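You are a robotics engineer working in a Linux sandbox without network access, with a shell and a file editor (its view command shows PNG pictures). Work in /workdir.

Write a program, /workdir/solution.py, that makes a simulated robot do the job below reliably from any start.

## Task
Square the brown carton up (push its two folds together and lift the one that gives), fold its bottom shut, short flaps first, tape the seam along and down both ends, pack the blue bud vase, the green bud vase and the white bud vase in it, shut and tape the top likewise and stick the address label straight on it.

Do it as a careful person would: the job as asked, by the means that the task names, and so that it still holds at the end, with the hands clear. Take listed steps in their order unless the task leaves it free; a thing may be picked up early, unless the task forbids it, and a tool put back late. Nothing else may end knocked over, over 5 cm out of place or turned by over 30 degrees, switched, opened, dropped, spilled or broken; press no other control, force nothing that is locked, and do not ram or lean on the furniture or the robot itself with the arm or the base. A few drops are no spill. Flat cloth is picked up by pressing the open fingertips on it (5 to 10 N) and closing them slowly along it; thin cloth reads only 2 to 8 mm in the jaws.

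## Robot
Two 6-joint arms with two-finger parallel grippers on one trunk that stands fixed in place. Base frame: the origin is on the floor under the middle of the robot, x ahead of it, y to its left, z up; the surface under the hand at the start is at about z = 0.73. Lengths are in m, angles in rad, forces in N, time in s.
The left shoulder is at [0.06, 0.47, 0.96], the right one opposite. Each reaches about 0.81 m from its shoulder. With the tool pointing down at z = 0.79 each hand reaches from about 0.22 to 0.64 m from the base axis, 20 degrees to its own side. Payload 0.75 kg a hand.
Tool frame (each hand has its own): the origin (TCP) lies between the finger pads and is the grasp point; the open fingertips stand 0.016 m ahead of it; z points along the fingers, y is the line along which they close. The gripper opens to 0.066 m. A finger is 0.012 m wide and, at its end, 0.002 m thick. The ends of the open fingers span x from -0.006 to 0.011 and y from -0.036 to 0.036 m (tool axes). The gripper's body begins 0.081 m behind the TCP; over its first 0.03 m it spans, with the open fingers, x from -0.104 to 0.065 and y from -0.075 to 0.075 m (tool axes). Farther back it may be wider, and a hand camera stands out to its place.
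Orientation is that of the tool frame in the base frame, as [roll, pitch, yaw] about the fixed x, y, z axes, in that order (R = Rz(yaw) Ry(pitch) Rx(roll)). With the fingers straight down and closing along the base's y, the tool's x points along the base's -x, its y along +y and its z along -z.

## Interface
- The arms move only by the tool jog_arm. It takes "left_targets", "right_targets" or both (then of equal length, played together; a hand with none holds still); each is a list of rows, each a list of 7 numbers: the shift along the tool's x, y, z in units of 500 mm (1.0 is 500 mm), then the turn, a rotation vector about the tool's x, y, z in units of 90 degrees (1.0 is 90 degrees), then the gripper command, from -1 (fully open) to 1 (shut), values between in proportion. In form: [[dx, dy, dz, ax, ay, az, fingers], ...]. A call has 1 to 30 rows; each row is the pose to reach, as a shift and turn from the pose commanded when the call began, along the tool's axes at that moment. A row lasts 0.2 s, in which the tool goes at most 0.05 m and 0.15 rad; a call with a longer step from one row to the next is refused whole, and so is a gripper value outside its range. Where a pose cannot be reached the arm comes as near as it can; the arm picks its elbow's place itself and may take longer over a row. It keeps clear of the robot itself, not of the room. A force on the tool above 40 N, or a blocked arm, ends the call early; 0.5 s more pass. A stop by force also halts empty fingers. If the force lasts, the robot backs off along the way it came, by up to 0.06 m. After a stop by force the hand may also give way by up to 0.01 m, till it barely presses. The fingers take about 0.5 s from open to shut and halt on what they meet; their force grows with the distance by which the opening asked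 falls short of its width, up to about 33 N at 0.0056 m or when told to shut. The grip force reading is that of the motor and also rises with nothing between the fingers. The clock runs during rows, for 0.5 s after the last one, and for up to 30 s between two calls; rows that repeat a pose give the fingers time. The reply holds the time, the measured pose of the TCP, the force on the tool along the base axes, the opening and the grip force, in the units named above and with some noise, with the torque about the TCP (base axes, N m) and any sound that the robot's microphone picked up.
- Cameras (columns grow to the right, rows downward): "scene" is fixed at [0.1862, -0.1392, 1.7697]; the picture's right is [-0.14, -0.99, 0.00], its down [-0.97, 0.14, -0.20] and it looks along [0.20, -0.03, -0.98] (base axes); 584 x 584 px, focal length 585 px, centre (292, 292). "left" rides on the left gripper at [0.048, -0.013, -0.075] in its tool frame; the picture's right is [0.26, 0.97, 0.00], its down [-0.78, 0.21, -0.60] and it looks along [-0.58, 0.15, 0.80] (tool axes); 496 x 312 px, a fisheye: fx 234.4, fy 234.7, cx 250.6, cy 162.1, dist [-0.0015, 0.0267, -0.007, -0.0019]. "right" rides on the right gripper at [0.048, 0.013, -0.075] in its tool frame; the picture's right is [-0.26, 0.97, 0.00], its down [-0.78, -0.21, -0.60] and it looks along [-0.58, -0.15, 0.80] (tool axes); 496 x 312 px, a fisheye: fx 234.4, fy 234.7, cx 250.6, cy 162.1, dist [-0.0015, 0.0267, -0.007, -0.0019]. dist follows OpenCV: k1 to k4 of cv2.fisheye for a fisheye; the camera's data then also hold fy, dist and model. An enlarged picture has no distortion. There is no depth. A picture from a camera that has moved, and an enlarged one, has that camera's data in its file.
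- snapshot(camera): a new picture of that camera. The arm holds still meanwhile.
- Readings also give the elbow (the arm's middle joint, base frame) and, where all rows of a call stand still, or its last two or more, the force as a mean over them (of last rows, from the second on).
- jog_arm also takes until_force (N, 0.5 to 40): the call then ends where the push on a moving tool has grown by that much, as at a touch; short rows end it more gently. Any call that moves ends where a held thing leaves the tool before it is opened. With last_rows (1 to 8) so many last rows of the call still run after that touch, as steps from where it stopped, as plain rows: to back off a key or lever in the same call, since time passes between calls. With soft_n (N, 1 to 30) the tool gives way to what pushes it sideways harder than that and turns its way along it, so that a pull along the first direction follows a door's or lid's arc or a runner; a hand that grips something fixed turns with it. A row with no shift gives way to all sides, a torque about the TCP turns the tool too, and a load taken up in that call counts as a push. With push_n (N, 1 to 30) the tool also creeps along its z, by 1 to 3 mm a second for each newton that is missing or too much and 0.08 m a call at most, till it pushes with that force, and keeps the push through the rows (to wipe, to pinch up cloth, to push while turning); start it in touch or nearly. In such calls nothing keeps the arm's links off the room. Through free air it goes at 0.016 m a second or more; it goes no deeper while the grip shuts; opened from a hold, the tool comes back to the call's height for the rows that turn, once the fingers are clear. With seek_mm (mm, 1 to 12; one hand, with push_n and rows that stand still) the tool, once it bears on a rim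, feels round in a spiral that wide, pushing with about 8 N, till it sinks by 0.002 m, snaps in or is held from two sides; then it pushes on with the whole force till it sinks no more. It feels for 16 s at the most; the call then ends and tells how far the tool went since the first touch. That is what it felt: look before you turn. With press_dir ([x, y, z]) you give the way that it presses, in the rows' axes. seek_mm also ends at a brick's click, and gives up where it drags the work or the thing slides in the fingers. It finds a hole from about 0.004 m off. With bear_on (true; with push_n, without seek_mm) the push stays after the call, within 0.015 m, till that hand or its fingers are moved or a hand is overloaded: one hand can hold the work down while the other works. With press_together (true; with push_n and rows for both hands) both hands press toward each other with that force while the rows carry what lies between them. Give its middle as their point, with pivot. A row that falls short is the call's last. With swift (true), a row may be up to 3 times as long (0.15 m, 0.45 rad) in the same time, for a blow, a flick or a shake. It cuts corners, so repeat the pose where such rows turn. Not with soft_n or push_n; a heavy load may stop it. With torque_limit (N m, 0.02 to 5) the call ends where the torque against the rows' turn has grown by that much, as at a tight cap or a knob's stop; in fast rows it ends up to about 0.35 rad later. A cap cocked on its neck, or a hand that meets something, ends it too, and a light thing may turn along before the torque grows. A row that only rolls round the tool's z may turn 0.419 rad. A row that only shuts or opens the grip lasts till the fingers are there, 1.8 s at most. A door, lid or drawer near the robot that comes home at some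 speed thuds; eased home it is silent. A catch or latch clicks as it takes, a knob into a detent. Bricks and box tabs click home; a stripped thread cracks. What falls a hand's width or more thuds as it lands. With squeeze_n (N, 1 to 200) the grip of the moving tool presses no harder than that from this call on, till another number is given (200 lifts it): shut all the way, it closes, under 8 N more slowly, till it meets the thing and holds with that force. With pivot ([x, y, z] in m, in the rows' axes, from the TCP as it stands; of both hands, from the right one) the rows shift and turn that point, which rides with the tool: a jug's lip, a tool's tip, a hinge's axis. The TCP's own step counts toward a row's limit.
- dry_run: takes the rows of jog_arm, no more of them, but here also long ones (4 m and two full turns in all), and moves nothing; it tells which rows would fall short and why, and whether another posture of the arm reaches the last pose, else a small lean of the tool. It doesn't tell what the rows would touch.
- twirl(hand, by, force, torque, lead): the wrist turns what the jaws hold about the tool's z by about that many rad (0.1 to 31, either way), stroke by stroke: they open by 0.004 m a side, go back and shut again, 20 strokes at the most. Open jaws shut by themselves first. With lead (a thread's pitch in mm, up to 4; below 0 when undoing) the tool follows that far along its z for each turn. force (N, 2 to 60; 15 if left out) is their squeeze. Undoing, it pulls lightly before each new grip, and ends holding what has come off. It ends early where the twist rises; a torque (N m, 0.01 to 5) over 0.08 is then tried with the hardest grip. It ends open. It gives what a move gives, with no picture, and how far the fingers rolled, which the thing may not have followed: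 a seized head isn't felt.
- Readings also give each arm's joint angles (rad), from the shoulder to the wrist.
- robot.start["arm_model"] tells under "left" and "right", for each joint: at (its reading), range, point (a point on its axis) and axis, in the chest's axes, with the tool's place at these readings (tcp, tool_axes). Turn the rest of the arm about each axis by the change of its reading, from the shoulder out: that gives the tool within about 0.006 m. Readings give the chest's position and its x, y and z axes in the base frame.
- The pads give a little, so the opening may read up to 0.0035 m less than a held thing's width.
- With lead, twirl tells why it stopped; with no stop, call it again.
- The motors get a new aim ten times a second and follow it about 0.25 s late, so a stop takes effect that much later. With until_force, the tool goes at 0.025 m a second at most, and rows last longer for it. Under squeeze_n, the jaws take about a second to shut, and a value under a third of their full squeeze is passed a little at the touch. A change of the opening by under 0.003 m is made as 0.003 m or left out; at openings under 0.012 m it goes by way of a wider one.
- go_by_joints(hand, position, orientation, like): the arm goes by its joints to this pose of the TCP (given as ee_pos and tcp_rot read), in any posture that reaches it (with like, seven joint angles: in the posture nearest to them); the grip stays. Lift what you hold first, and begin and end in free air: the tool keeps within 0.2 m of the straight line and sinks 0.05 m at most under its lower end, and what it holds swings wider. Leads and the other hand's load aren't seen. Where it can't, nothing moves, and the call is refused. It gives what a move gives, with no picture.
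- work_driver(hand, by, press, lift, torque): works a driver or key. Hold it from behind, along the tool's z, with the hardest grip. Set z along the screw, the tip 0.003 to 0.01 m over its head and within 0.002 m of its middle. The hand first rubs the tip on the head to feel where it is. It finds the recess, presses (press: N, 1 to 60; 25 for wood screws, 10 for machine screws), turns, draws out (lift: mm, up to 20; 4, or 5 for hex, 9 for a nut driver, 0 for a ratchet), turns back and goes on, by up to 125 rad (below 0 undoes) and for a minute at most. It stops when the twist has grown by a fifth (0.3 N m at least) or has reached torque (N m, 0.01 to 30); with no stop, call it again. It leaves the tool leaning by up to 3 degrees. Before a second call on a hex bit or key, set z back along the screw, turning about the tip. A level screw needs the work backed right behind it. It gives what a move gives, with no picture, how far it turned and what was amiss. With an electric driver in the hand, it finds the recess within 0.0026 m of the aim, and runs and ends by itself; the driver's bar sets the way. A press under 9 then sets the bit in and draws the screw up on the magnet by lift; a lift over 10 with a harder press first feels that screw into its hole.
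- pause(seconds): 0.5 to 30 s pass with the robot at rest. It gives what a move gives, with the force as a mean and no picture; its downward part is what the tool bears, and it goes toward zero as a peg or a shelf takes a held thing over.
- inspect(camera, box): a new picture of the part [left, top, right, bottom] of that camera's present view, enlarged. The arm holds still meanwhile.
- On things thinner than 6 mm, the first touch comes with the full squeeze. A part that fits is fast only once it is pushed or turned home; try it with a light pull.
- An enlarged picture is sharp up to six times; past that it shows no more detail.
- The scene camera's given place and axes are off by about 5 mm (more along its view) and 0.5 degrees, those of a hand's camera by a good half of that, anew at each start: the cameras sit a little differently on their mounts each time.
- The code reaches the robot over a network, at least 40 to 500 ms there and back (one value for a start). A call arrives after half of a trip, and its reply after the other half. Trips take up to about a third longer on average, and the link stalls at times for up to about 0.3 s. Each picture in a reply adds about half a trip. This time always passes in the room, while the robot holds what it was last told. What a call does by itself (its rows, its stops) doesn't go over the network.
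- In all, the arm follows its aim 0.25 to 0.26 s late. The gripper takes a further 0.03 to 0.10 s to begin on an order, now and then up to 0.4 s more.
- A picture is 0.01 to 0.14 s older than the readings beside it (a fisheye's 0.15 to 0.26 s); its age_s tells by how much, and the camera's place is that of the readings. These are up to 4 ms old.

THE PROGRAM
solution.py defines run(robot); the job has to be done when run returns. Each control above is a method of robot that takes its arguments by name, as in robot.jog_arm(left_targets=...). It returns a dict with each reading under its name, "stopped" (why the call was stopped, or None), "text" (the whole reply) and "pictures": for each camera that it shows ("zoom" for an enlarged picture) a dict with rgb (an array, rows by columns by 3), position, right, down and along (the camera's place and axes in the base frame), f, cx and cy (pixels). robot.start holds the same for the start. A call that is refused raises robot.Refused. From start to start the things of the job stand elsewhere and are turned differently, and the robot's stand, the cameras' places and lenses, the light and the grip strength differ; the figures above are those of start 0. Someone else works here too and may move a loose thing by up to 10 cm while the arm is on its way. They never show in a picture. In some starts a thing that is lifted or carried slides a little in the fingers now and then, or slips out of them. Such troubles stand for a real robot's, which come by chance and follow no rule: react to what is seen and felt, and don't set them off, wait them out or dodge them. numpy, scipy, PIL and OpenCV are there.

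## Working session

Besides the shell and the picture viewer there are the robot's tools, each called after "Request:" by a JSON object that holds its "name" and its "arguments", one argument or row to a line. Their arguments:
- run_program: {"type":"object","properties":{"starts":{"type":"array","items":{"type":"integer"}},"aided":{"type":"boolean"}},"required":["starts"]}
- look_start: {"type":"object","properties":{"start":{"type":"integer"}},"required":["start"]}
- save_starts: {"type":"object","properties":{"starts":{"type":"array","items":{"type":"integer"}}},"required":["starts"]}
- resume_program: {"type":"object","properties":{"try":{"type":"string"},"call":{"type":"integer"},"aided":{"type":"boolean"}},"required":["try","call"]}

Start 0 reads:
time: 0.0
left_ee_pos: [0.345, 0.0795, 0.9812]
left_tcp_rot: [3.127, -0.007, -3.141]
left_force: [-0.1, -0.5, 0.1]
left_wrist_torque: [-0.01, 0.04, 0.0]
left_opening: 0.066
left_grasp_force: 0.1
left_joint angles: [0.941, 0.463, 0.0, 1.176, -0.002, 1.517, 0.939]
left_elbow: [0.1701, 0.3191, 1.2022]
right_ee_pos: [0.4086, -0.2908, 0.9808]
right_tcp_rot: [-3.134, -0.009, -3.14]
right_force: [-0.9, -0.7, -0.4]
right_wrist_torque: [-0.04, 0.06, 0.0]
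right_opening: 0.066
right_grasp_force: 0.0
right_joint angles: [0.476, 0.145, 0.0, 1.655, -0.002, 1.354, 0.475]
right_elbow: [0.1511, -0.423, 1.248]
chest position: [0.0001, -0.0001, 0.9599]
chest axes: [[1.0, 0.0, 0.0], [0.0, 1.0, 0.0], [0.0, 0.0, 1.0]]
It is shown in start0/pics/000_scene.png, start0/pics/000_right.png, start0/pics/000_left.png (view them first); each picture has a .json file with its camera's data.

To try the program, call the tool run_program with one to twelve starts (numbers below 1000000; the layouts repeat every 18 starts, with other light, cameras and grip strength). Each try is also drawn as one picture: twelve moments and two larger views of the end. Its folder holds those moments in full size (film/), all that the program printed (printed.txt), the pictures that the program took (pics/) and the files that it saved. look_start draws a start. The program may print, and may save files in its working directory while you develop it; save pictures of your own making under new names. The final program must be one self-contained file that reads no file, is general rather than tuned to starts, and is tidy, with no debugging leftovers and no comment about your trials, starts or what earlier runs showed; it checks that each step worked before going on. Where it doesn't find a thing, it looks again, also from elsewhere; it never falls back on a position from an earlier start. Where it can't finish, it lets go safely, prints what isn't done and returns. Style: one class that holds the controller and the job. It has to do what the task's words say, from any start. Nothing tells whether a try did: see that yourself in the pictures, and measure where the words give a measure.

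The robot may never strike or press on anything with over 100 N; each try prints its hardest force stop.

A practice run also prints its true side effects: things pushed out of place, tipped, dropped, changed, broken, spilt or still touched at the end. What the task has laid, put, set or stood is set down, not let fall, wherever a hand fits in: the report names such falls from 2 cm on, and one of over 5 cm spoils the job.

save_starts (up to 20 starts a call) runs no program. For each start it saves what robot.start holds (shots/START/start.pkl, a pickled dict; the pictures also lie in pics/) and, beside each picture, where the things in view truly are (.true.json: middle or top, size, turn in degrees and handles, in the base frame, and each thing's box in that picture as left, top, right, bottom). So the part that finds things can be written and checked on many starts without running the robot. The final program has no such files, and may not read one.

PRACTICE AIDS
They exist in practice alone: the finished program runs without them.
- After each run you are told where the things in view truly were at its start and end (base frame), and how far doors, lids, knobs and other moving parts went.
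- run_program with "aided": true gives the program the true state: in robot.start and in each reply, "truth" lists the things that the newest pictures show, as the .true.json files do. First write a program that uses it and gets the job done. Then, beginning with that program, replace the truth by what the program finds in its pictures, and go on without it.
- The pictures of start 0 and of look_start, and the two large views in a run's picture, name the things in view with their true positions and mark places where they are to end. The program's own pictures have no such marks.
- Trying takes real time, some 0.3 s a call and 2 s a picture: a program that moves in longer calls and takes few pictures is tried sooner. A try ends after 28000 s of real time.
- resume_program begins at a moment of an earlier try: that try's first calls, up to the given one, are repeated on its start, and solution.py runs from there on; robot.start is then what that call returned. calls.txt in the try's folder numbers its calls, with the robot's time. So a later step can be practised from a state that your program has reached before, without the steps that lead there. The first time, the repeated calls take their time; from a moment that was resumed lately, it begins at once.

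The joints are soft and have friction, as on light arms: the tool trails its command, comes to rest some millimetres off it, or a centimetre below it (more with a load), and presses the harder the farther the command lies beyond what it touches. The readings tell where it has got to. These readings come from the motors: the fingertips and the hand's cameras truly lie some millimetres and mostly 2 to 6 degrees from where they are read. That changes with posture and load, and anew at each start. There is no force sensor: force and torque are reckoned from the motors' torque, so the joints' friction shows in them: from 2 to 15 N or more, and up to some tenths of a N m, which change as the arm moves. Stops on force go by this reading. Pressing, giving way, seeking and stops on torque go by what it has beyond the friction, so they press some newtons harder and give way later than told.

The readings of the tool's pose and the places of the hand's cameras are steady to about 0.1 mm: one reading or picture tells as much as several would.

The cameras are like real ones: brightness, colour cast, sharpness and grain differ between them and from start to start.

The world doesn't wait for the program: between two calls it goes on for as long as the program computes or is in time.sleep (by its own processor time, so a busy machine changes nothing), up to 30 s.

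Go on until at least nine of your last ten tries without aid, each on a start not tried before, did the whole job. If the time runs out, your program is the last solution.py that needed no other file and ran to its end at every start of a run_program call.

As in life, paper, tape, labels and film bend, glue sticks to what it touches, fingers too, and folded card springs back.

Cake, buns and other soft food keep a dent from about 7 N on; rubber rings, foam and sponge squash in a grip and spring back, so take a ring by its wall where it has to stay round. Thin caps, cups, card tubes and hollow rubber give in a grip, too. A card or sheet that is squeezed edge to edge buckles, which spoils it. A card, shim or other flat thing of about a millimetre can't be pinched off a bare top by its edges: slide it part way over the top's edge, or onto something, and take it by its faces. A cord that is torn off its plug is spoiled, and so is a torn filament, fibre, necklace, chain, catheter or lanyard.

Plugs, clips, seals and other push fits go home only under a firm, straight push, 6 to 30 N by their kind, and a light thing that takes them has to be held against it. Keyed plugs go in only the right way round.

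```bash
cd /workdir; ls -laR . | head -50; cat start0/pics/*.json; nproc; free -g; python3 -V; pip list 2>/dev/null
```

```text
.:
total 16
drwxr-xr-x  4 agent agent 4096 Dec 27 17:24 .
drwxr-xr-x 22 root  root  4096 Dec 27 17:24 ..
drwxr-xr-x  2 agent agent 4096 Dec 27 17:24 pics
drwxr-xr-x  3 agent agent 4096 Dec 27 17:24 start0

./pics:
total 8
drwxr-xr-x 2 agent agent 4096 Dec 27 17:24 .
drwxr-xr-x 4 agent agent 4096 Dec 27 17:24 ..

./start0:
total 12
drwxr-xr-x 3 agent agent 4096 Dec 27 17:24 .
drwxr-xr-x 4 agent agent 4096 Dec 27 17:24 ..
drwxr-xr-x 2 agent agent 4096 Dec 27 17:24 pics

./start0/pics:
total 1036
drwxr-xr-x 2 agent agent   4096 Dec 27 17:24 .
drwxr-xr-x 3 agent agent   4096 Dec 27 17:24 ..
-rw-r--r-- 1 agent agent    274 Jan  1  1970 000_left.json
-rw-r--r-- 1 agent agent 255237 Jan  1  1970 000_left.png
-rw-r--r-- 1 agent agent    277 Jan  1  1970 000_right.json
-rw-r--r-- 1 agent agent 242709 Jan  1  1970 000_right.png
-rw-r--r-- 1 agent agent    200 Jan  1  1970 000_scene.json
-rw-r--r-- 1 agent agent 534538 Jan  1  1970 000_scene.png
{"position": [0.2972, 0.0664, 1.0569], "right": [-0.2549, 0.9669, 0.014], "down": [0.7801, 0.1971, 0.5938], "along": [0.5713, 0.1622, -0.8045], "f": 234.4, "cx": 250.6, "cy": 162.1, "fy": 234.7, "dist": [-0.0015, 0.0267, -0.007, -0.0019], "model": "fisheye", "age_s": 0.231}{"position": [0.361, -0.2773, 1.0556], "right": [0.2553, 0.9669, -0.0095], "down": [0.7813, -0.2004, 0.5911], "along": [0.5696, -0.1583, -0.8065], "f": 234.4, "cx": 250.6, "cy": 162.1, "fy": 234.7, "dist": [-0.0015, 0.0267, -0.007, -0.0019], "model": "fisheye", "age_s": 0.188}{"position": [0.1862, -0.1392, 1.7697], "right": [-0.1397, -0.9902, 0.0], "down": [-0.9699, 0.1369, -0.2014], "along": [0.1994, -0.0281, -0.9795], "f": 585.3, "cx": 292.0,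 "cy": 292.0, "age_s": 0.122}2
               total        used        free      shared  buff/cache   available
Mem:               3           0           3           0           0           3
Swap:              0           0           0
Python 3.13.15
```

View /workdir/start0/pics/000_scene.png

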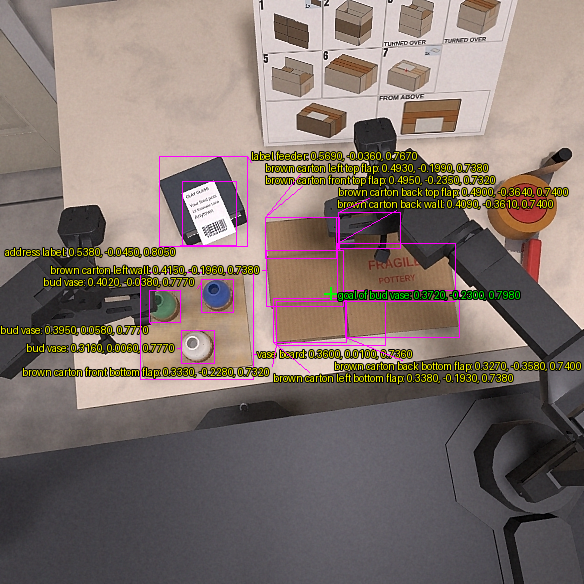

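View /workdir/start0/pics/000_right.png

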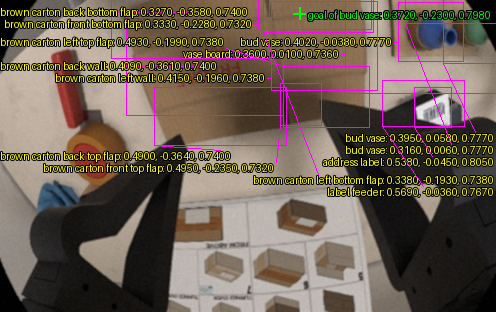

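View /workdir/start0/pics/000_left.png

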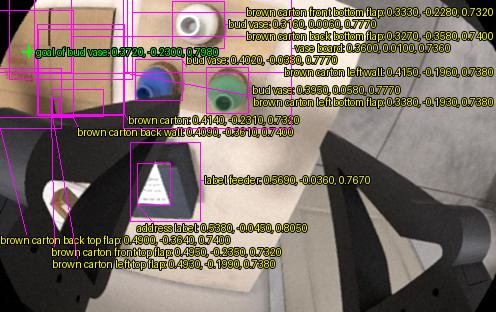

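Request:
{"name": "save_starts", "arguments": {
  "starts": [0,1,2,3,4,5,6,7,8,9,10,11,12,13,14,15,16,17]
}}

```text
shots/0: start.pkl, pics/000_scene.true.json, pics/000_right.true.json, pics/000_left.true.json
shots/1: start.pkl, pics/000_scene.true.json, pics/000_right.true.json, pics/000_left.true.json
shots/2: start.pkl, pics/000_scene.true.json, pics/000_right.true.json, pics/000_left.true.json
shots/3: start.pkl, pics/000_scene.true.json, pics/000_right.true.json, pics/000_left.true.json
shots/4: start.pkl, pics/000_scene.true.json, pics/000_right.true.json, pics/000_left.true.json
shots/5: start.pkl, pics/000_scene.true.json, pics/000_right.true.json, pics/000_left.true.json
shots/6: start.pkl, pics/000_scene.true.json, pics/000_right.true.json, pics/000_left.true.json
shots/7: start.pkl, pics/000_scene.true.json, pics/000_right.true.json, pics/000_left.true.json
shots/8: start.pkl, pics/000_scene.true.json, pics/000_right.true.json, pics/000_left.true.json
shots/9: start.pkl, pics/000_scene.true.json, pics/000_right.true.json, pics/000_left.true.json
shots/10: start.pkl, pics/000_scene.true.json, pics/000_right.true.json, pics/000_left.true.json
shots/11: start.pkl, pics/000_scene.true.json, pics/000_right.true.json, pics/000_left.true.json
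shots/12: start.pkl, pics/000_scene.true.json, pics/000_right.true.json, pics/000_left.true.json
shots/13: start.pkl, pics/000_scene.true.json, pics/000_right.true.json, pics/000_left.true.json
shots/14: start.pkl, pics/000_scene.true.json, pics/000_right.true.json, pics/000_left.true.json
shots/15: start.pkl, pics/000_scene.true.json, pics/000_right.true.json, pics/000_left.true.json
shots/16: start.pkl, pics/000_scene.true.json, pics/000_right.true.json, pics/000_left.true.json
shots/17: start.pkl, pics/000_scene.true.json, pics/000_right.true.json, pics/000_left.true.json
```

Request:
{"name": "look_start", "arguments": {
  "start": 1
}}

```text
time: 0.0
left_ee_pos: [0.3275, 0.1348, 0.9989]
left_tcp_rot: [3.131, -0.009, 3.14]
left_force: [0.6, 0.9, -0.7]
left_wrist_torque: [0.02, -0.05, 0.0]
left_opening: 0.066
left_grasp_force: 0.2
left_joint angles: [0.897, 0.257, 0.0, 1.436, 0.0, 1.463, 0.895]
left_elbow: [0.1429, 0.3649, 1.235]
right_ee_pos: [0.37, -0.1949, 1.0134]
right_tcp_rot: [-3.134, -0.009, -3.14]
right_force: [-0.4, 0.7, 0.8]
right_wrist_torque: [-0.02, -0.02, 0.0]
right_opening: 0.066
right_grasp_force: 0.0
right_joint angles: [0.726, 0.199, 0.0, 1.468, 0.002, 1.485, 0.724]
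right_elbow: [0.1479, -0.3919, 1.242]
chest position: [0.0, 0.0001, 0.96]
chest axes: [[1.0, 0.0004, 0.0], [-0.0004, 1.0, 0.0], [0.0, 0.0, 1.0]]
pictures: runs/002_start1/pics/000_scene.png, runs/002_start1/pics/000_right.png, runs/002_start1/pics/000_left.png
```

```bash
cd /workdir; cat shots/0/pics/000_scene.true.json; echo; python3 -c "
import pickle
d=pickle.load(open('shots/0/start.pkl','rb'))
for k,v in d.items():
    if k=='pictures':
        for c,p in v.items(): print(c,{a:(b.shape if a=='rgb' else b) for a,b in p.items()})
    else: print(k,repr(v))
"; python3 -c "
import numpy,scipy,cv2,PIL
print(numpy.__version__,scipy.__version__,cv2.__version__,PIL.__version__)
import matplotlib"; ls -R runs pics | head -30
```

```text
{"time_s": 0.0, "things": [{"name": "brown carton", "centre": [0.414, -0.231, 0.732], "size": [0.2, 0.096, 0.004], "yaw": -92.0, "tilt": 0, "foot_top_z": [0.73, 0.733]}, {"name": "bud vase", "centre": [0.402, -0.038, 0.777], "size": [0.053, 0.053, 0.07], "yaw": -91.0, "tilt": 0, "foot_top_z": [0.742, 0.812], "box": [201, 279, 233, 312]}, {"name": "brown carton inside", "top": [0.372, -0.23, 0.798], "size": [0.188, 0.118], "yaw": -92.0}, {"name": "bud vase", "centre": [0.395, 0.058, 0.777], "size": [0.053, 0.053, 0.07], "yaw": -91.0, "tilt": 0, "foot_top_z": [0.742, 0.812], "box": [149, 290, 180, 322]}, {"name": "bud vase", "centre": [0.316, 0.006, 0.777], "size": [0.053, 0.053, 0.07], "yaw": -91.0, "tilt": 0, "foot_top_z": [0.742, 0.812], "box": [181, 330, 214, 363]}, {"name": "address label", "centre": [0.538, -0.045, 0.805], "size": [0.06, 0.102, 0.0], "yaw": -74.0, "tilt": 0, "foot_top_z": [0.804, 0.806], "box": [182, 181, 236, 245]}, {"name": "brown carton back wall", "centre": [0.409, -0.361, 0.74], "moves": "turns", "axis": [-1.0, 0.04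, 0.0], "pivot": [0.404, -0.461, 0.738], "now": 178.0, "shut_open": [90.0, 0.0], "box": [337, 243, 455, 301]}, {"name": "vase board", "centre": [0.36, 0.01, 0.736], "size": [0.19, 0.17, 0.012], "yaw": 89.0, "tilt": 0, "foot_top_z": [0.73, 0.742], "box": [140, 272, 253, 379]}, {"name": "brown carton left wall", "centre": [0.415, -0.196, 0.738], "moves": "turns", "axis": [-1.0, 0.04, 0.0], "pivot": [0.413, -0.261, 0.738], "now": 2.0, "shut_open": [90.0, 0.0], "box": [266, 250, 343, 306]}, {"name": "brown carton back bottom flap", "centre": [0.327, -0.358, 0.74], "handles": [[0.301, -0.389, 0.74]], "moves": "turns", "axis": [-0.04, -1.0, 0.0], "pivot": [0.36, -0.359, 0.74], "now": 0.0, "shut_open": [90.0, 0.0], "box": [345, 290, 459, 337]}, {"name": "brown carton back top flap", "centre": [0.49, -0.364, 0.74], "handles": [[0.515, -0.366, 0.74]], "moves": "turns", "axis": [0.04, 1.0, 0.0], "pivot": [0.457, -0.363, 0.74], "now": 0.0, "shut_open": [90.0, 0.0], "box": [338, 212, 400, 248]}, {"name": "brown carton front bottom flap", "centre": [0.333, -0.228, 0.732], "handles": [[0.309, -0.195, 0.732]], "moves": "turns", "axis": [0.04, 1.0, 0.0], "pivot": [0.366, -0.229, 0.732], "now": 0.0, "shut_open": [90.0, 0.0], "box": [276, 301, 385, 345]}, {"name": "brown carton front top flap", "centre": [0.495, -0.235, 0.732], "handles": [[0.52, -0.236, 0.732]], "moves": "turns", "axis": [-0.04, -1.0, 0.0], "pivot": [0.462, -0.233, 0.732], "now": 0.0, "shut_open": [90.0, 0.0], "box": [265, 217, 339, 250]}, {"name": "brown carton left bottom flap", "centre": [0.338, -0.193, 0.738], "handles": [[0.313, -0.213, 0.739]], "moves": "turns", "axis": [-0.04, -1.0, 0.03], "pivot": [0.371, -0.194, 0.738], "now": 0.0, "shut_open": [90.0, 0.0], "box": [273, 298, 346, 342]}, {"name": "brown carton left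 top flap", "centre": [0.493, -0.199, 0.738], "handles": [[0.518, -0.2, 0.738]], "moves": "turns", "axis": [0.04, 1.0, -0.03], "pivot": [0.46, -0.198, 0.738], "now": 0.0, "shut_open": [90.0, 0.0], "box": [265, 217, 336, 258]}, {"name": "label feeder", "centre": [0.569, -0.036, 0.767], "size": [0.12, 0.118, 0.075], "yaw": -74.0, "tilt": 0, "foot_top_z": [0.73, 0.805], "box": [159, 156, 247, 246]}]}
stopped None
text 'time: 0.0\nleft_ee_pos: [0.345, 0.0795, 0.9812]\nleft_tcp_rot: [3.127, -0.007, -3.141]\nleft_force: [-0.1, -0.5, 0.1]\nleft_wrist_torque: [-0.01, 0.04, 0.0]\nleft_opening: 0.066\nleft_grasp_force: 0.1\nleft_joint angles: [0.941, 0.463, 0.0, 1.176, -0.002, 1.517, 0.939]\nleft_elbow: [0.1701, 0.3191, 1.2022]\nright_ee_pos: [0.4086, -0.2908, 0.9808]\nright_tcp_rot: [-3.134, -0.009, -3.14]\nright_force: [-0.9, -0.7, -0.4]\nright_wrist_torque: [-0.04, 0.06, 0.0]\nright_opening: 0.066\nright_grasp_force: 0.0\nright_joint angles: [0.476, 0.145, 0.0, 1.655, -0.002, 1.354, 0.475]\nright_elbow: [0.1511, -0.423, 1.248]\nchest position: [0.0001, -0.0001, 0.9599]\nchest axes: [[1.0, 0.0, 0.0], [0.0, 1.0, 0.0], [0.0, 0.0, 1.0]]'
time 0.0
left_ee_pos [0.345, 0.0795, 0.9812]
left_tcp_rot [3.127, -0.007, -3.141]
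left_force [-0.1, -0.5, 0.1]
left_wrist_torque [-0.01, 0.04, 0.0]
left_opening 0.066
left_grasp_force 0.1
left_joint angles [0.941, 0.463, 0.0, 1.176, -0.002, 1.517, 0.939]
left_elbow [0.1701, 0.3191, 1.2022]
right_ee_pos [0.4086, -0.2908, 0.9808]
right_tcp_rot [-3.134, -0.009, -3.14]
right_force [-0.9, -0.7, -0.4]
right_wrist_torque [-0.04, 0.06, 0.0]
right_opening 0.066
right_grasp_force 0.0
right_joint angles [0.476, 0.145, 0.0, 1.655, -0.002, 1.354, 0.475]
right_elbow [0.1511, -0.423, 1.248]
chest position [0.0001, -0.0001, 0.9599]
chest axes [[1.0, 0.0, 0.0], [0.0, 1.0, 0.0], [0.0, 0.0, 1.0]]
scene {'position': array([ 0.1862, -0.1392,  1.7697]), 'right': array([-0.1397, -0.9902,  0.    ]), 'down': array([-0.9699,  0.1369, -0.2014]), 'along': array([ 0.1994, -0.0281, -0.9795]), 'f': 585.3, 'cx': 292.0, 'cy': 292.0, 'age_s': 0.122, 'rgb': (584, 584, 3)}
right {'position': array([ 0.361 , -0.2773,  1.0556]), 'right': array([ 0.2553,  0.9669, -0.0095]), 'down': array([ 0.7813, -0.2004,  0.5911]), 'along': array([ 0.5696, -0.1583, -0.8065]), 'f': 234.4, 'cx': 250.6, 'cy': 162.1, 'fy': 234.7, 'dist': array([-0.0015,  0.0267, -0.007 , -0.0019]), 'model': 'fisheye', 'age_s': 0.188, 'rgb': (312, 496, 3)}
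left {'position': array([0.2972, 0.0664, 1.0569]), 'right': array([-0.2549,  0.9669,  0.014 ]), 'down': array([0.7801, 0.1971, 0.5938]), 'along': array([ 0.5713,  0.1622, -0.8045]), 'f': 234.4, 'cx': 250.6, 'cy': 162.1, 'fy': 234.7, 'dist': array([-0.0015,  0.0267, -0.007 , -0.0019]), 'model': 'fisheye', 'age_s': 0.231, 'rgb': (312, 496, 3)}
arm_model {'left': {'at': [0.94038, 0.46269, 0.0, 1.17722, -0.00105, 1.51739, 0.93934], 'range': [[-3.05433, 3.05433], [-1.81514, 1.22173], [0.0, 0.0], [0.03491, 3.10669], [-3.05433, 3.05433], [-1.8326, 2.19911], [-3.05433, 3.05433]], 'point': [[0.06, 0.47, -0.048], [0.06, 0.47, 0.0], [0.06, 0.47, 0.0], [0.1703, 0.3188, 0.2419], [0.2879, 0.1576, 0.2281], [0.3467, 0.077, 0.2211], [0.3459, 0.0784, 0.1164]], 'axis': [[0.0, 0.0, -1.0], [0.8078, 0.5894, 0.0], [0.0, 0.0, 0.0], [0.8078, 0.5894, 0.0], [-0.588, 0.8059, 0.0691], [0.8079, 0.5894, 0.0011], [0.0084, -0.0133, 0.9999]], 'slides': [False, False, False, False, False, False, False], 'tcp': [0.3452, 0.0796, 0.0214], 'tool_axes': [[-1.0, 0.0003, 0.0076], [0.0004, 0.9999, 0.0133], [-0.0076, 0.0133, -0.9999]]}, 'right': {'at': [0.47578, 0.14469, 0.0, 1.65387, -0.0014, 1.35525, 0.47403], 'range': [[-3.05433, 3.05433], [-1.81514, 1.22173], [0.0, 0.0], [0.03491, 3.10669], [-3.05433, 3.05433], [-1.8326, 2.19911], [-3.05433, 3.05433]], 'point': [[0.06, -0.47, -0.0481], [0.06, -0.47, 0.0], [0.06, -0.47, 0.0], [0.1509, -0.4232, 0.2883], [0.3241, -0.334, 0.2431], [0.4106, -0.2893, 0.2205], [0.4096, -0.2901, 0.1158]], 'axis': [[0.0, 0.0, 1.0], [-0.458, 0.889, 0.0], [0.0, 0.0, 0.0], [-0.458, 0.889, 0.0], [0.866, 0.4462, -0.2259], [-0.4583, 0.8888, -0.0014], [-0.0103, -0.0069, -0.9999]], 'slides': [False, False, False, False, False, False, False], 'tcp': [0.4087, -0.2907, 0.0208], 'tool_axes': [[-1.0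, -0.0012, 0.0095], [-0.0013, 1.0, -0.0069], [-0.0095, -0.0069, -0.9999]]}}
2.3.5 1.16.1 4.12.0 12.3.0
pics:

runs:
002_start1

runs/002_start1:
pics

runs/002_start1/pics:
000_left.json
000_left.png
000_right.json
000_right.png
000_scene.json
000_scene.pngTraceback (most recent call last):
  File "<string>", line 4, in <module>
    import matplotlib
ModuleNotFoundError: No module named 'matplotlib'
```

View /workdir/runs/002_start1/pics/000_scene.png

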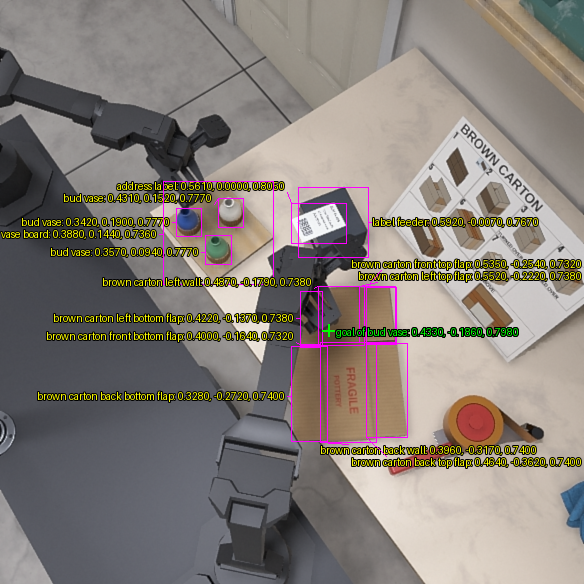

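```bash
cd /workdir; mkdir -p dev view; cat > dev/mont.py <<'E'
import pickle,numpy as np,cv2,json
ims=[]
for s in range(18):
    d=pickle.load(open(f'shots/{s}/start.pkl','rb'))
    im=d['pictures']['scene']['rgb'][:,:,::-1].copy()
    cv2.putText(im,str(s),(10,30),0,1,(0,0,255),2)
    ims.append(cv2.resize(im,(584,584)))
    p=d['pictures']['scene']
    print(s,im.shape,np.round(p['position'],3),np.round(p['along'],2),np.round(p['right'],2),p['f'],d['left_ee_pos'],d['right_ee_pos'])
for k in range(3):
    cv2.imwrite(f'view/m{k}.png',np.vstack([np.hstack(ims[6*k:6*k+3]),np.hstack(ims[6*k+3:6*k+6])]))
for s in range(18):
    T={}
    for c in ['scene','left','right']:
        for t in json.load(open(f'shots/{s}/pics/000_{c}.true.json'))['things']:
            T[(t['name'],tuple(t.get('centre',t.get('top'))))]=t
    print('--',s)
    for (n,c),t in T.items():
        if 'flap' in n or 'wall' in n: continue
        print('  ',n,c,t.get('size'),t.get('yaw'))
E
python3 dev/mont.py
```

```text
0 (584, 584, 3) [ 0.186 -0.139  1.77 ] [ 0.2  -0.03 -0.98] [-0.14 -0.99  0.  ] 585.3 [0.345, 0.0795, 0.9812] [0.4086, -0.2908, 0.9808]
1 (584, 584, 3) [ 0.127 -0.477  2.076] [ 0.22  0.29 -0.93] [ 0.8  -0.59  0.  ] 658.9 [0.3275, 0.1348, 0.9989] [0.37, -0.1949, 1.0134]
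2 (584, 584, 3) [ 0.163 -0.391  2.048] [ 0.23  0.25 -0.94] [ 0.74 -0.68  0.  ] 741.8 [0.3385, 0.1033, 1.0369] [0.3174, -0.1555, 1.0294]
3 (584, 584, 3) [ 0.221 -0.094  1.72 ] [ 0.23 -0.05 -0.97] [-0.21 -0.98  0.  ] 560.2 [0.2894, 0.02, 1.0753] [0.3883, -0.3211, 1.0348]
4 (584, 584, 3) [ 0.29  -0.071  1.726] [ 0.18 -0.13 -0.98] [-0.59 -0.8   0.  ] 518.3 [0.3477, 0.0667, 0.9691] [0.3841, -0.3107, 1.0184]
5 (584, 584, 3) [ 0.08  -0.191  2.039] [ 0.26  0.13 -0.96] [ 0.45 -0.89  0.  ] 802.3 [0.3167, 0.158, 1.0622] [0.3386, -0.1024, 1.0051]
6 (584, 584, 3) [ 0.225 -0.025  1.745] [ 0.22 -0.02 -0.98] [-0.08 -1.    0.  ] 572.7 [0.3441, 0.0809, 0.9868] [0.3587, -0.215, 0.9818]
7 (584, 584, 3) [ 0.093 -0.194  1.783] [ 0.28 -0.02 -0.96] [-0.07 -1.    0.  ] 622.4 [0.2834, 0.0627, 1.0727] [0.4267, -0.3528, 1.0613]
8 (584, 584, 3) [ 0.194 -0.033  1.777] [ 0.18 -0.01 -0.98] [-0.03 -1.    0.  ] 602.4 [0.3682, 0.1987, 1.0068] [0.3868, -0.1579, 0.9828]
9 (584, 584, 3) [ 0.254 -0.697  1.392] [ 0.23  0.77 -0.6 ] [ 0.96 -0.28  0.  ] 608.4 [0.4241, 0.3592, 0.9814] [0.2817, -0.0698, 1.0732]
10 (584, 584, 3) [ 0.086 -0.014  1.72 ] [ 0.3  -0.04 -0.95] [-0.14 -0.99  0.  ] 692.7 [0.3234, 0.1456, 1.012] [0.3323, -0.1225, 1.0225]
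11 (584, 584, 3) [ 0.066 -0.011  1.731] [ 0.26 -0.21 -0.94] [-0.63 -0.78  0.  ] 501.8 [0.3543, -0.0022, 0.9899] [0.3589, -0.3454, 0.9955]
12 (584, 584, 3) [ 0.147 -0.358  1.816] [ 0.21  0.08 -0.98] [ 0.36 -0.93  0.  ] 551.5 [0.3491, 0.0602, 1.0213] [0.4, -0.3983, 1.0267]
13 (584, 584, 3) [0.156 0.042 1.761] [ 0.23 -0.14 -0.96] [-0.51 -0.86  0.  ] 491.7 [0.345, 0.0779, 0.9889] [0.3441, -0.237, 1.0076]
14 (584, 584, 3) [ 0.226 -0.791  1.486] [ 0.27  0.7  -0.66] [ 0.93 -0.36  0.  ] 594.7 [0.3443, 0.0832, 1.0211] [0.3125, -0.1661, 1.0739]
15 (584, 584, 3) [ 0.233 -0.243  1.741] [ 0.18  0.17 -0.97] [ 0.68 -0.74  0.  ] 485.8 [0.2698, 0.1069, 1.0756] [0.3233, -0.1449, 1.0585]
16 (584, 584, 3) [ 0.236 -0.339  1.734] [ 0.17  0.35 -0.92] [ 0.9  -0.45  0.  ] 498.1 [0.3686, 0.2495, 1.0497] [0.2669, -0.1141, 1.067]
17 (584, 584, 3) [ 0.28  -0.434  1.765] [ 0.17  0.31 -0.94] [ 0.88 -0.47  0.  ] 491.7 [0.2783, 0.0824, 1.0571] [0.3696, -0.1958, 1.0198]
-- 0
   brown carton (0.414, -0.231, 0.732) [0.2, 0.096, 0.004] -92.0
   bud vase (0.402, -0.038, 0.777) [0.053, 0.053, 0.07] -91.0
   brown carton inside (0.372, -0.23, 0.798) [0.188, 0.118] -92.0
   bud vase (0.395, 0.058, 0.777) [0.053, 0.053, 0.07] -91.0
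   bud vase (0.316, 0.006, 0.777) [0.053, 0.053, 0.07] -91.0
   address label (0.538, -0.045, 0.805) [0.06, 0.102, 0.0] -74.0
   vase board (0.36, 0.01, 0.736) [0.19, 0.17, 0.012] 89.0
   label feeder (0.569, -0.036, 0.767) [0.12, 0.118, 0.075] -74.0
-- 1
   bud vase (0.342, 0.19, 0.777) [0.053, 0.053, 0.07] 94.0
   brown carton inside (0.433, -0.186, 0.798) [0.188, 0.118] -123.0
   bud vase (0.357, 0.094, 0.777) [0.053, 0.053, 0.07] 94.0
   bud vase (0.431, 0.152, 0.777) [0.053, 0.053, 0.07] 94.0
   address label (0.561, 0.0, 0.805) [0.06, 0.102, 0.0] -103.0
   vase board (0.388, 0.144, 0.736) [0.19, 0.17, 0.012] -86.0
   label feeder (0.592, -0.007, 0.767) [0.12, 0.118, 0.075] -103.0
-- 2
   brown carton (0.481, -0.206, 0.732) [0.2, 0.096, 0.004] -89.0
   bud vase (0.383, 0.098, 0.777) [0.053, 0.053, 0.07] 88.0
   brown carton inside (0.439, -0.207, 0.798) [0.188, 0.118] -89.0
   bud vase (0.388, 0.002, 0.777) [0.053, 0.053, 0.07] 88.0
   bud vase (0.467, 0.053, 0.777) [0.053, 0.053, 0.07] 88.0
   address label (0.594, 0.073, 0.805) [0.06, 0.102, 0.0] -88.0
   vase board (0.424, 0.049, 0.736) [0.19, 0.17, 0.012] -92.0
   label feeder (0.626, 0.074, 0.767) [0.12, 0.118, 0.075] -88.0
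-- 3
   bud vase (0.38, 0.05, 0.777) [0.053, 0.053, 0.07] 71.0
   brown carton inside (0.447, -0.244, 0.798) [0.188, 0.118] -109.0
   bud vase (0.356, -0.044, 0.777) [0.053, 0.053, 0.07] 71.0
   bud vase (0.447, -0.019, 0.777) [0.053, 0.053, 0.07] 71.0
   address label (0.59, 0.017, 0.805) [0.06, 0.102, 0.0] -110.0
   vase board (0.405, -0.01, 0.736) [0.19, 0.17, 0.012] -109.0
   red tape gun (0.47, -0.57, 0.759) [0.307, 0.125, 0.058] -10.0
-- 4
   brown carton (0.471, -0.28, 0.732) [0.2, 0.096, 0.004] -113.0
   bud vase (0.444, 0.028, 0.777) [0.053, 0.053, 0.07] 8.0
   brown carton inside (0.432, -0.264, 0.798) [0.188, 0.118] -113.0
   bud vase (0.35, 0.006, 0.777) [0.053, 0.053, 0.07] 8.0
   bud vase (0.414, -0.064, 0.777) [0.053, 0.053, 0.07] 8.0
   address label (0.581, -0.046, 0.805) [0.06, 0.102, 0.0] -61.0
   vase board (0.403, -0.022, 0.736) [0.19, 0.17, 0.012] -172.0
   label feeder (0.609, -0.03, 0.767) [0.12, 0.118, 0.075] -61.0
-- 5
   brown carton (0.393, -0.125, 0.732) [0.2, 0.096, 0.004] -96.0
   bud vase (0.446, 0.205, 0.777) [0.053, 0.053, 0.07] -15.0
   brown carton inside (0.351, -0.121, 0.798) [0.188, 0.118] -96.0
   bud vase (0.352, 0.222, 0.777) [0.053, 0.053, 0.07] -15.0
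   bud vase (0.383, 0.133, 0.777) [0.053, 0.053, 0.07] -15.0
   address label (0.551, 0.175, 0.805) [0.06, 0.102, 0.0] -91.0
   vase board (0.389, 0.176, 0.736) [0.19, 0.17, 0.012] 165.0
   label feeder (0.583, 0.174, 0.767) [0.12, 0.118, 0.075] -91.0
-- 6
   bud vase (0.432, 0.086, 0.777) [0.053, 0.053, 0.07] -28.0
   brown carton inside (0.452, -0.187, 0.798) [0.188, 0.118] -99.0
   bud vase (0.343, 0.124, 0.777) [0.053, 0.053, 0.07] -28.0
   bud vase (0.353, 0.03, 0.777) [0.053, 0.053, 0.07] -28.0
   address label (0.537, 0.098, 0.805) [0.06, 0.102, 0.0] -88.0
   vase board (0.369, 0.07, 0.736) [0.19, 0.17, 0.012] 152.0
   label feeder (0.569, 0.099, 0.767) [0.12, 0.118, 0.075] -88.0
   red tape gun (0.423, -0.515, 0.759) [0.307, 0.125, 0.058] -11.0
-- 7
   bud vase (0.431, -0.011, 0.777) [0.053, 0.053, 0.07] -81.0
   brown carton inside (0.354, -0.233, 0.798) [0.188, 0.118] -107.0
   bud vase (0.408, 0.083, 0.777) [0.053, 0.053, 0.07] -81.0
   bud vase (0.339, 0.018, 0.777) [0.053, 0.053, 0.07] -81.0
   address label (0.542, -0.048, 0.805) [0.06, 0.102, 0.0] -86.0
   vase board (0.381, 0.03, 0.736) [0.19, 0.17, 0.012] 99.0
   leaflet (0.723, -0.447, 0.863) [0.42, 0.193, 0.265] -91.0
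   red tape gun (0.433, -0.633, 0.759) [0.307, 0.125, 0.058] 11.0
-- 8
   brown carton (0.401, -0.127, 0.732) [0.2, 0.096, 0.004] -82.0
   bud vase (0.348, 0.215, 0.777) [0.053, 0.053, 0.07] 75.0
   brown carton inside (0.359, -0.133, 0.798) [0.188, 0.118] -82.0
   bud vase (0.331, 0.12, 0.777) [0.053, 0.053, 0.07] 75.0
   bud vase (0.42, 0.15, 0.777) [0.053, 0.053, 0.07] 75.0
   address label (0.538, 0.106, 0.805) [0.06, 0.102, 0.0] -89.0
   vase board (0.377, 0.157, 0.736) [0.19, 0.17, 0.012] -105.0
   label feeder (0.57, 0.106, 0.767) [0.12, 0.118, 0.075] -89.0
-- 9
   brown carton (0.46, -0.075, 0.732) [0.2, 0.096, 0.004] -104.0
   bud vase (0.406, 0.235, 0.777) [0.053, 0.053, 0.07] 1.0
   brown carton inside (0.419, -0.064, 0.798) [0.188, 0.118] -104.0
   bud vase (0.31, 0.224, 0.777) [0.053, 0.053, 0.07] 1.0
   bud vase (0.365, 0.148, 0.777) [0.053, 0.053, 0.07] 1.0
   address label (0.553, 0.205, 0.805) [0.06, 0.102, 0.0] -90.0
   vase board (0.359, 0.191, 0.736) [0.19, 0.17, 0.012] -179.0
   label feeder (0.585, 0.205, 0.767) [0.12, 0.118, 0.075] -90.0
-- 10
   brown carton (0.365, -0.179, 0.732) [0.2, 0.096, 0.004] -77.0
   bud vase (0.392, 0.193, 0.777) [0.053, 0.053, 0.07] -6.0
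   brown carton inside (0.324, -0.188, 0.798) [0.188, 0.118] -77.0
   bud vase (0.295, 0.196, 0.777) [0.053, 0.053, 0.07] -6.0
   bud vase (0.34, 0.112, 0.777) [0.053, 0.053, 0.07] -6.0
   address label (0.503, 0.055, 0.805) [0.06, 0.102, 0.0] -90.0
   vase board (0.339, 0.156, 0.736) [0.19, 0.17, 0.012] 174.0
   label feeder (0.535, 0.055, 0.767) [0.12, 0.118, 0.075] -90.0
-- 11
   brown carton (0.388, -0.334, 0.732) [0.2, 0.096, 0.004] -63.0
   bud vase (0.373, 0.011, 0.777) [0.053, 0.053, 0.07] -93.0
   brown carton inside (0.351, -0.353, 0.798) [0.188, 0.118] -63.0
   bud vase (0.371, 0.107, 0.777) [0.053, 0.053, 0.07] -93.0
   bud vase (0.29, 0.058, 0.777) [0.053, 0.053, 0.07] -93.0
   address label (0.477, -0.059, 0.805) [0.06, 0.102, 0.0] -80.0
   vase board (0.333, 0.061, 0.736) [0.19, 0.17, 0.012] 87.0
   label feeder (0.508, -0.054, 0.767) [0.12, 0.118, 0.075] -80.0
-- 12
   brown carton (0.361, -0.284, 0.732) [0.2, 0.096, 0.004] -46.0
   bud vase (0.359, -0.016, 0.777) [0.053, 0.053, 0.07] -98.0
   brown carton inside (0.331, -0.313, 0.798) [0.188, 0.118] -46.0
   bud vase (0.364, 0.08, 0.777) [0.053, 0.053, 0.07] -98.0
   bud vase (0.28, 0.038, 0.777) [0.053, 0.053, 0.07] -98.0
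   address label (0.491, -0.092, 0.805) [0.06, 0.102, 0.0] -92.0
   vase board (0.323, 0.038, 0.736) [0.19, 0.17, 0.012] 82.0
   label feeder (0.523, -0.093, 0.767) [0.12, 0.118, 0.075] -92.0
-- 13
   brown carton (0.443, -0.182, 0.732) [0.2, 0.096, 0.004] -98.0
   bud vase (0.311, 0.107, 0.777) [0.053, 0.053, 0.07] 106.0
   brown carton inside (0.401, -0.176, 0.798) [0.188, 0.118] -98.0
   bud vase (0.346, 0.018, 0.777) [0.053, 0.053, 0.07] 106.0
   bud vase (0.406, 0.091, 0.777) [0.053, 0.053, 0.07] 106.0
   address label (0.527, 0.005, 0.805) [0.06, 0.102, 0.0] -84.0
   vase board (0.366, 0.074, 0.736) [0.19, 0.17, 0.012] -74.0
   label feeder (0.559, 0.009, 0.767) [0.12, 0.118, 0.075] -84.0
-- 14
   bud vase (0.329, 0.086, 0.777) [0.053, 0.053, 0.07] 81.0
   brown carton inside (0.441, -0.211, 0.798) [0.188, 0.118] -85.0
   bud vase (0.323, -0.01, 0.777) [0.053, 0.053, 0.07] 81.0
   bud vase (0.408, 0.031, 0.777) [0.053, 0.053, 0.07] 81.0
   address label (0.535, 0.09, 0.805) [0.06, 0.102, 0.0] -59.0
   vase board (0.365, 0.032, 0.736) [0.19, 0.17, 0.012] -99.0
   label feeder (0.562, 0.107, 0.767) [0.12, 0.118, 0.075] -59.0
-- 15
   brown carton (0.435, -0.218, 0.732) [0.2, 0.096, 0.004] -91.0
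   bud vase (0.379, 0.144, 0.777) [0.053, 0.053, 0.07] 8.0
   brown carton inside (0.393, -0.217, 0.798) [0.188, 0.118] -91.0
   bud vase (0.285, 0.123, 0.777) [0.053, 0.053, 0.07] 8.0
   bud vase (0.348, 0.053, 0.777) [0.053, 0.053, 0.07] 8.0
   address label (0.496, 0.048, 0.805) [0.06, 0.102, 0.0] -96.0
   vase board (0.337, 0.095, 0.736) [0.19, 0.17, 0.012] -172.0
   label feeder (0.528, 0.045, 0.767) [0.12, 0.118, 0.075] -96.0
-- 16
   brown carton (0.457, -0.114, 0.732) [0.2, 0.096, 0.004] -125.0
   bud vase (0.313, 0.179, 0.777) [0.053, 0.053, 0.07] 133.0
   brown carton inside (0.422, -0.09, 0.798) [0.188, 0.118] -125.0
   bud vase (0.384, 0.114, 0.777) [0.053, 0.053, 0.07] 133.0
   bud vase (0.405, 0.206, 0.777) [0.053, 0.053, 0.07] 133.0
   address label (0.55, 0.105, 0.805) [0.06, 0.102, 0.0] -88.0
   vase board (0.377, 0.173, 0.736) [0.19, 0.17, 0.012] -47.0
   label feeder (0.582, 0.106, 0.767) [0.12, 0.118, 0.075] -88.0
-- 17
   bud vase (0.439, 0.109, 0.777) [0.053, 0.053, 0.07] -94.0
   brown carton inside (0.438, -0.252, 0.798) [0.188, 0.118] -77.0
   bud vase (0.437, 0.205, 0.777) [0.053, 0.053, 0.07] -94.0
   bud vase (0.356, 0.158, 0.777) [0.053, 0.053, 0.07] -94.0
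   address label (0.589, 0.016, 0.805) [0.06, 0.102, 0.0] -88.0
   vase board (0.399, 0.16, 0.736) [0.19, 0.17, 0.012] 86.0
   label feeder (0.621, 0.017, 0.767) [0.12, 0.118, 0.075] -88.0
```

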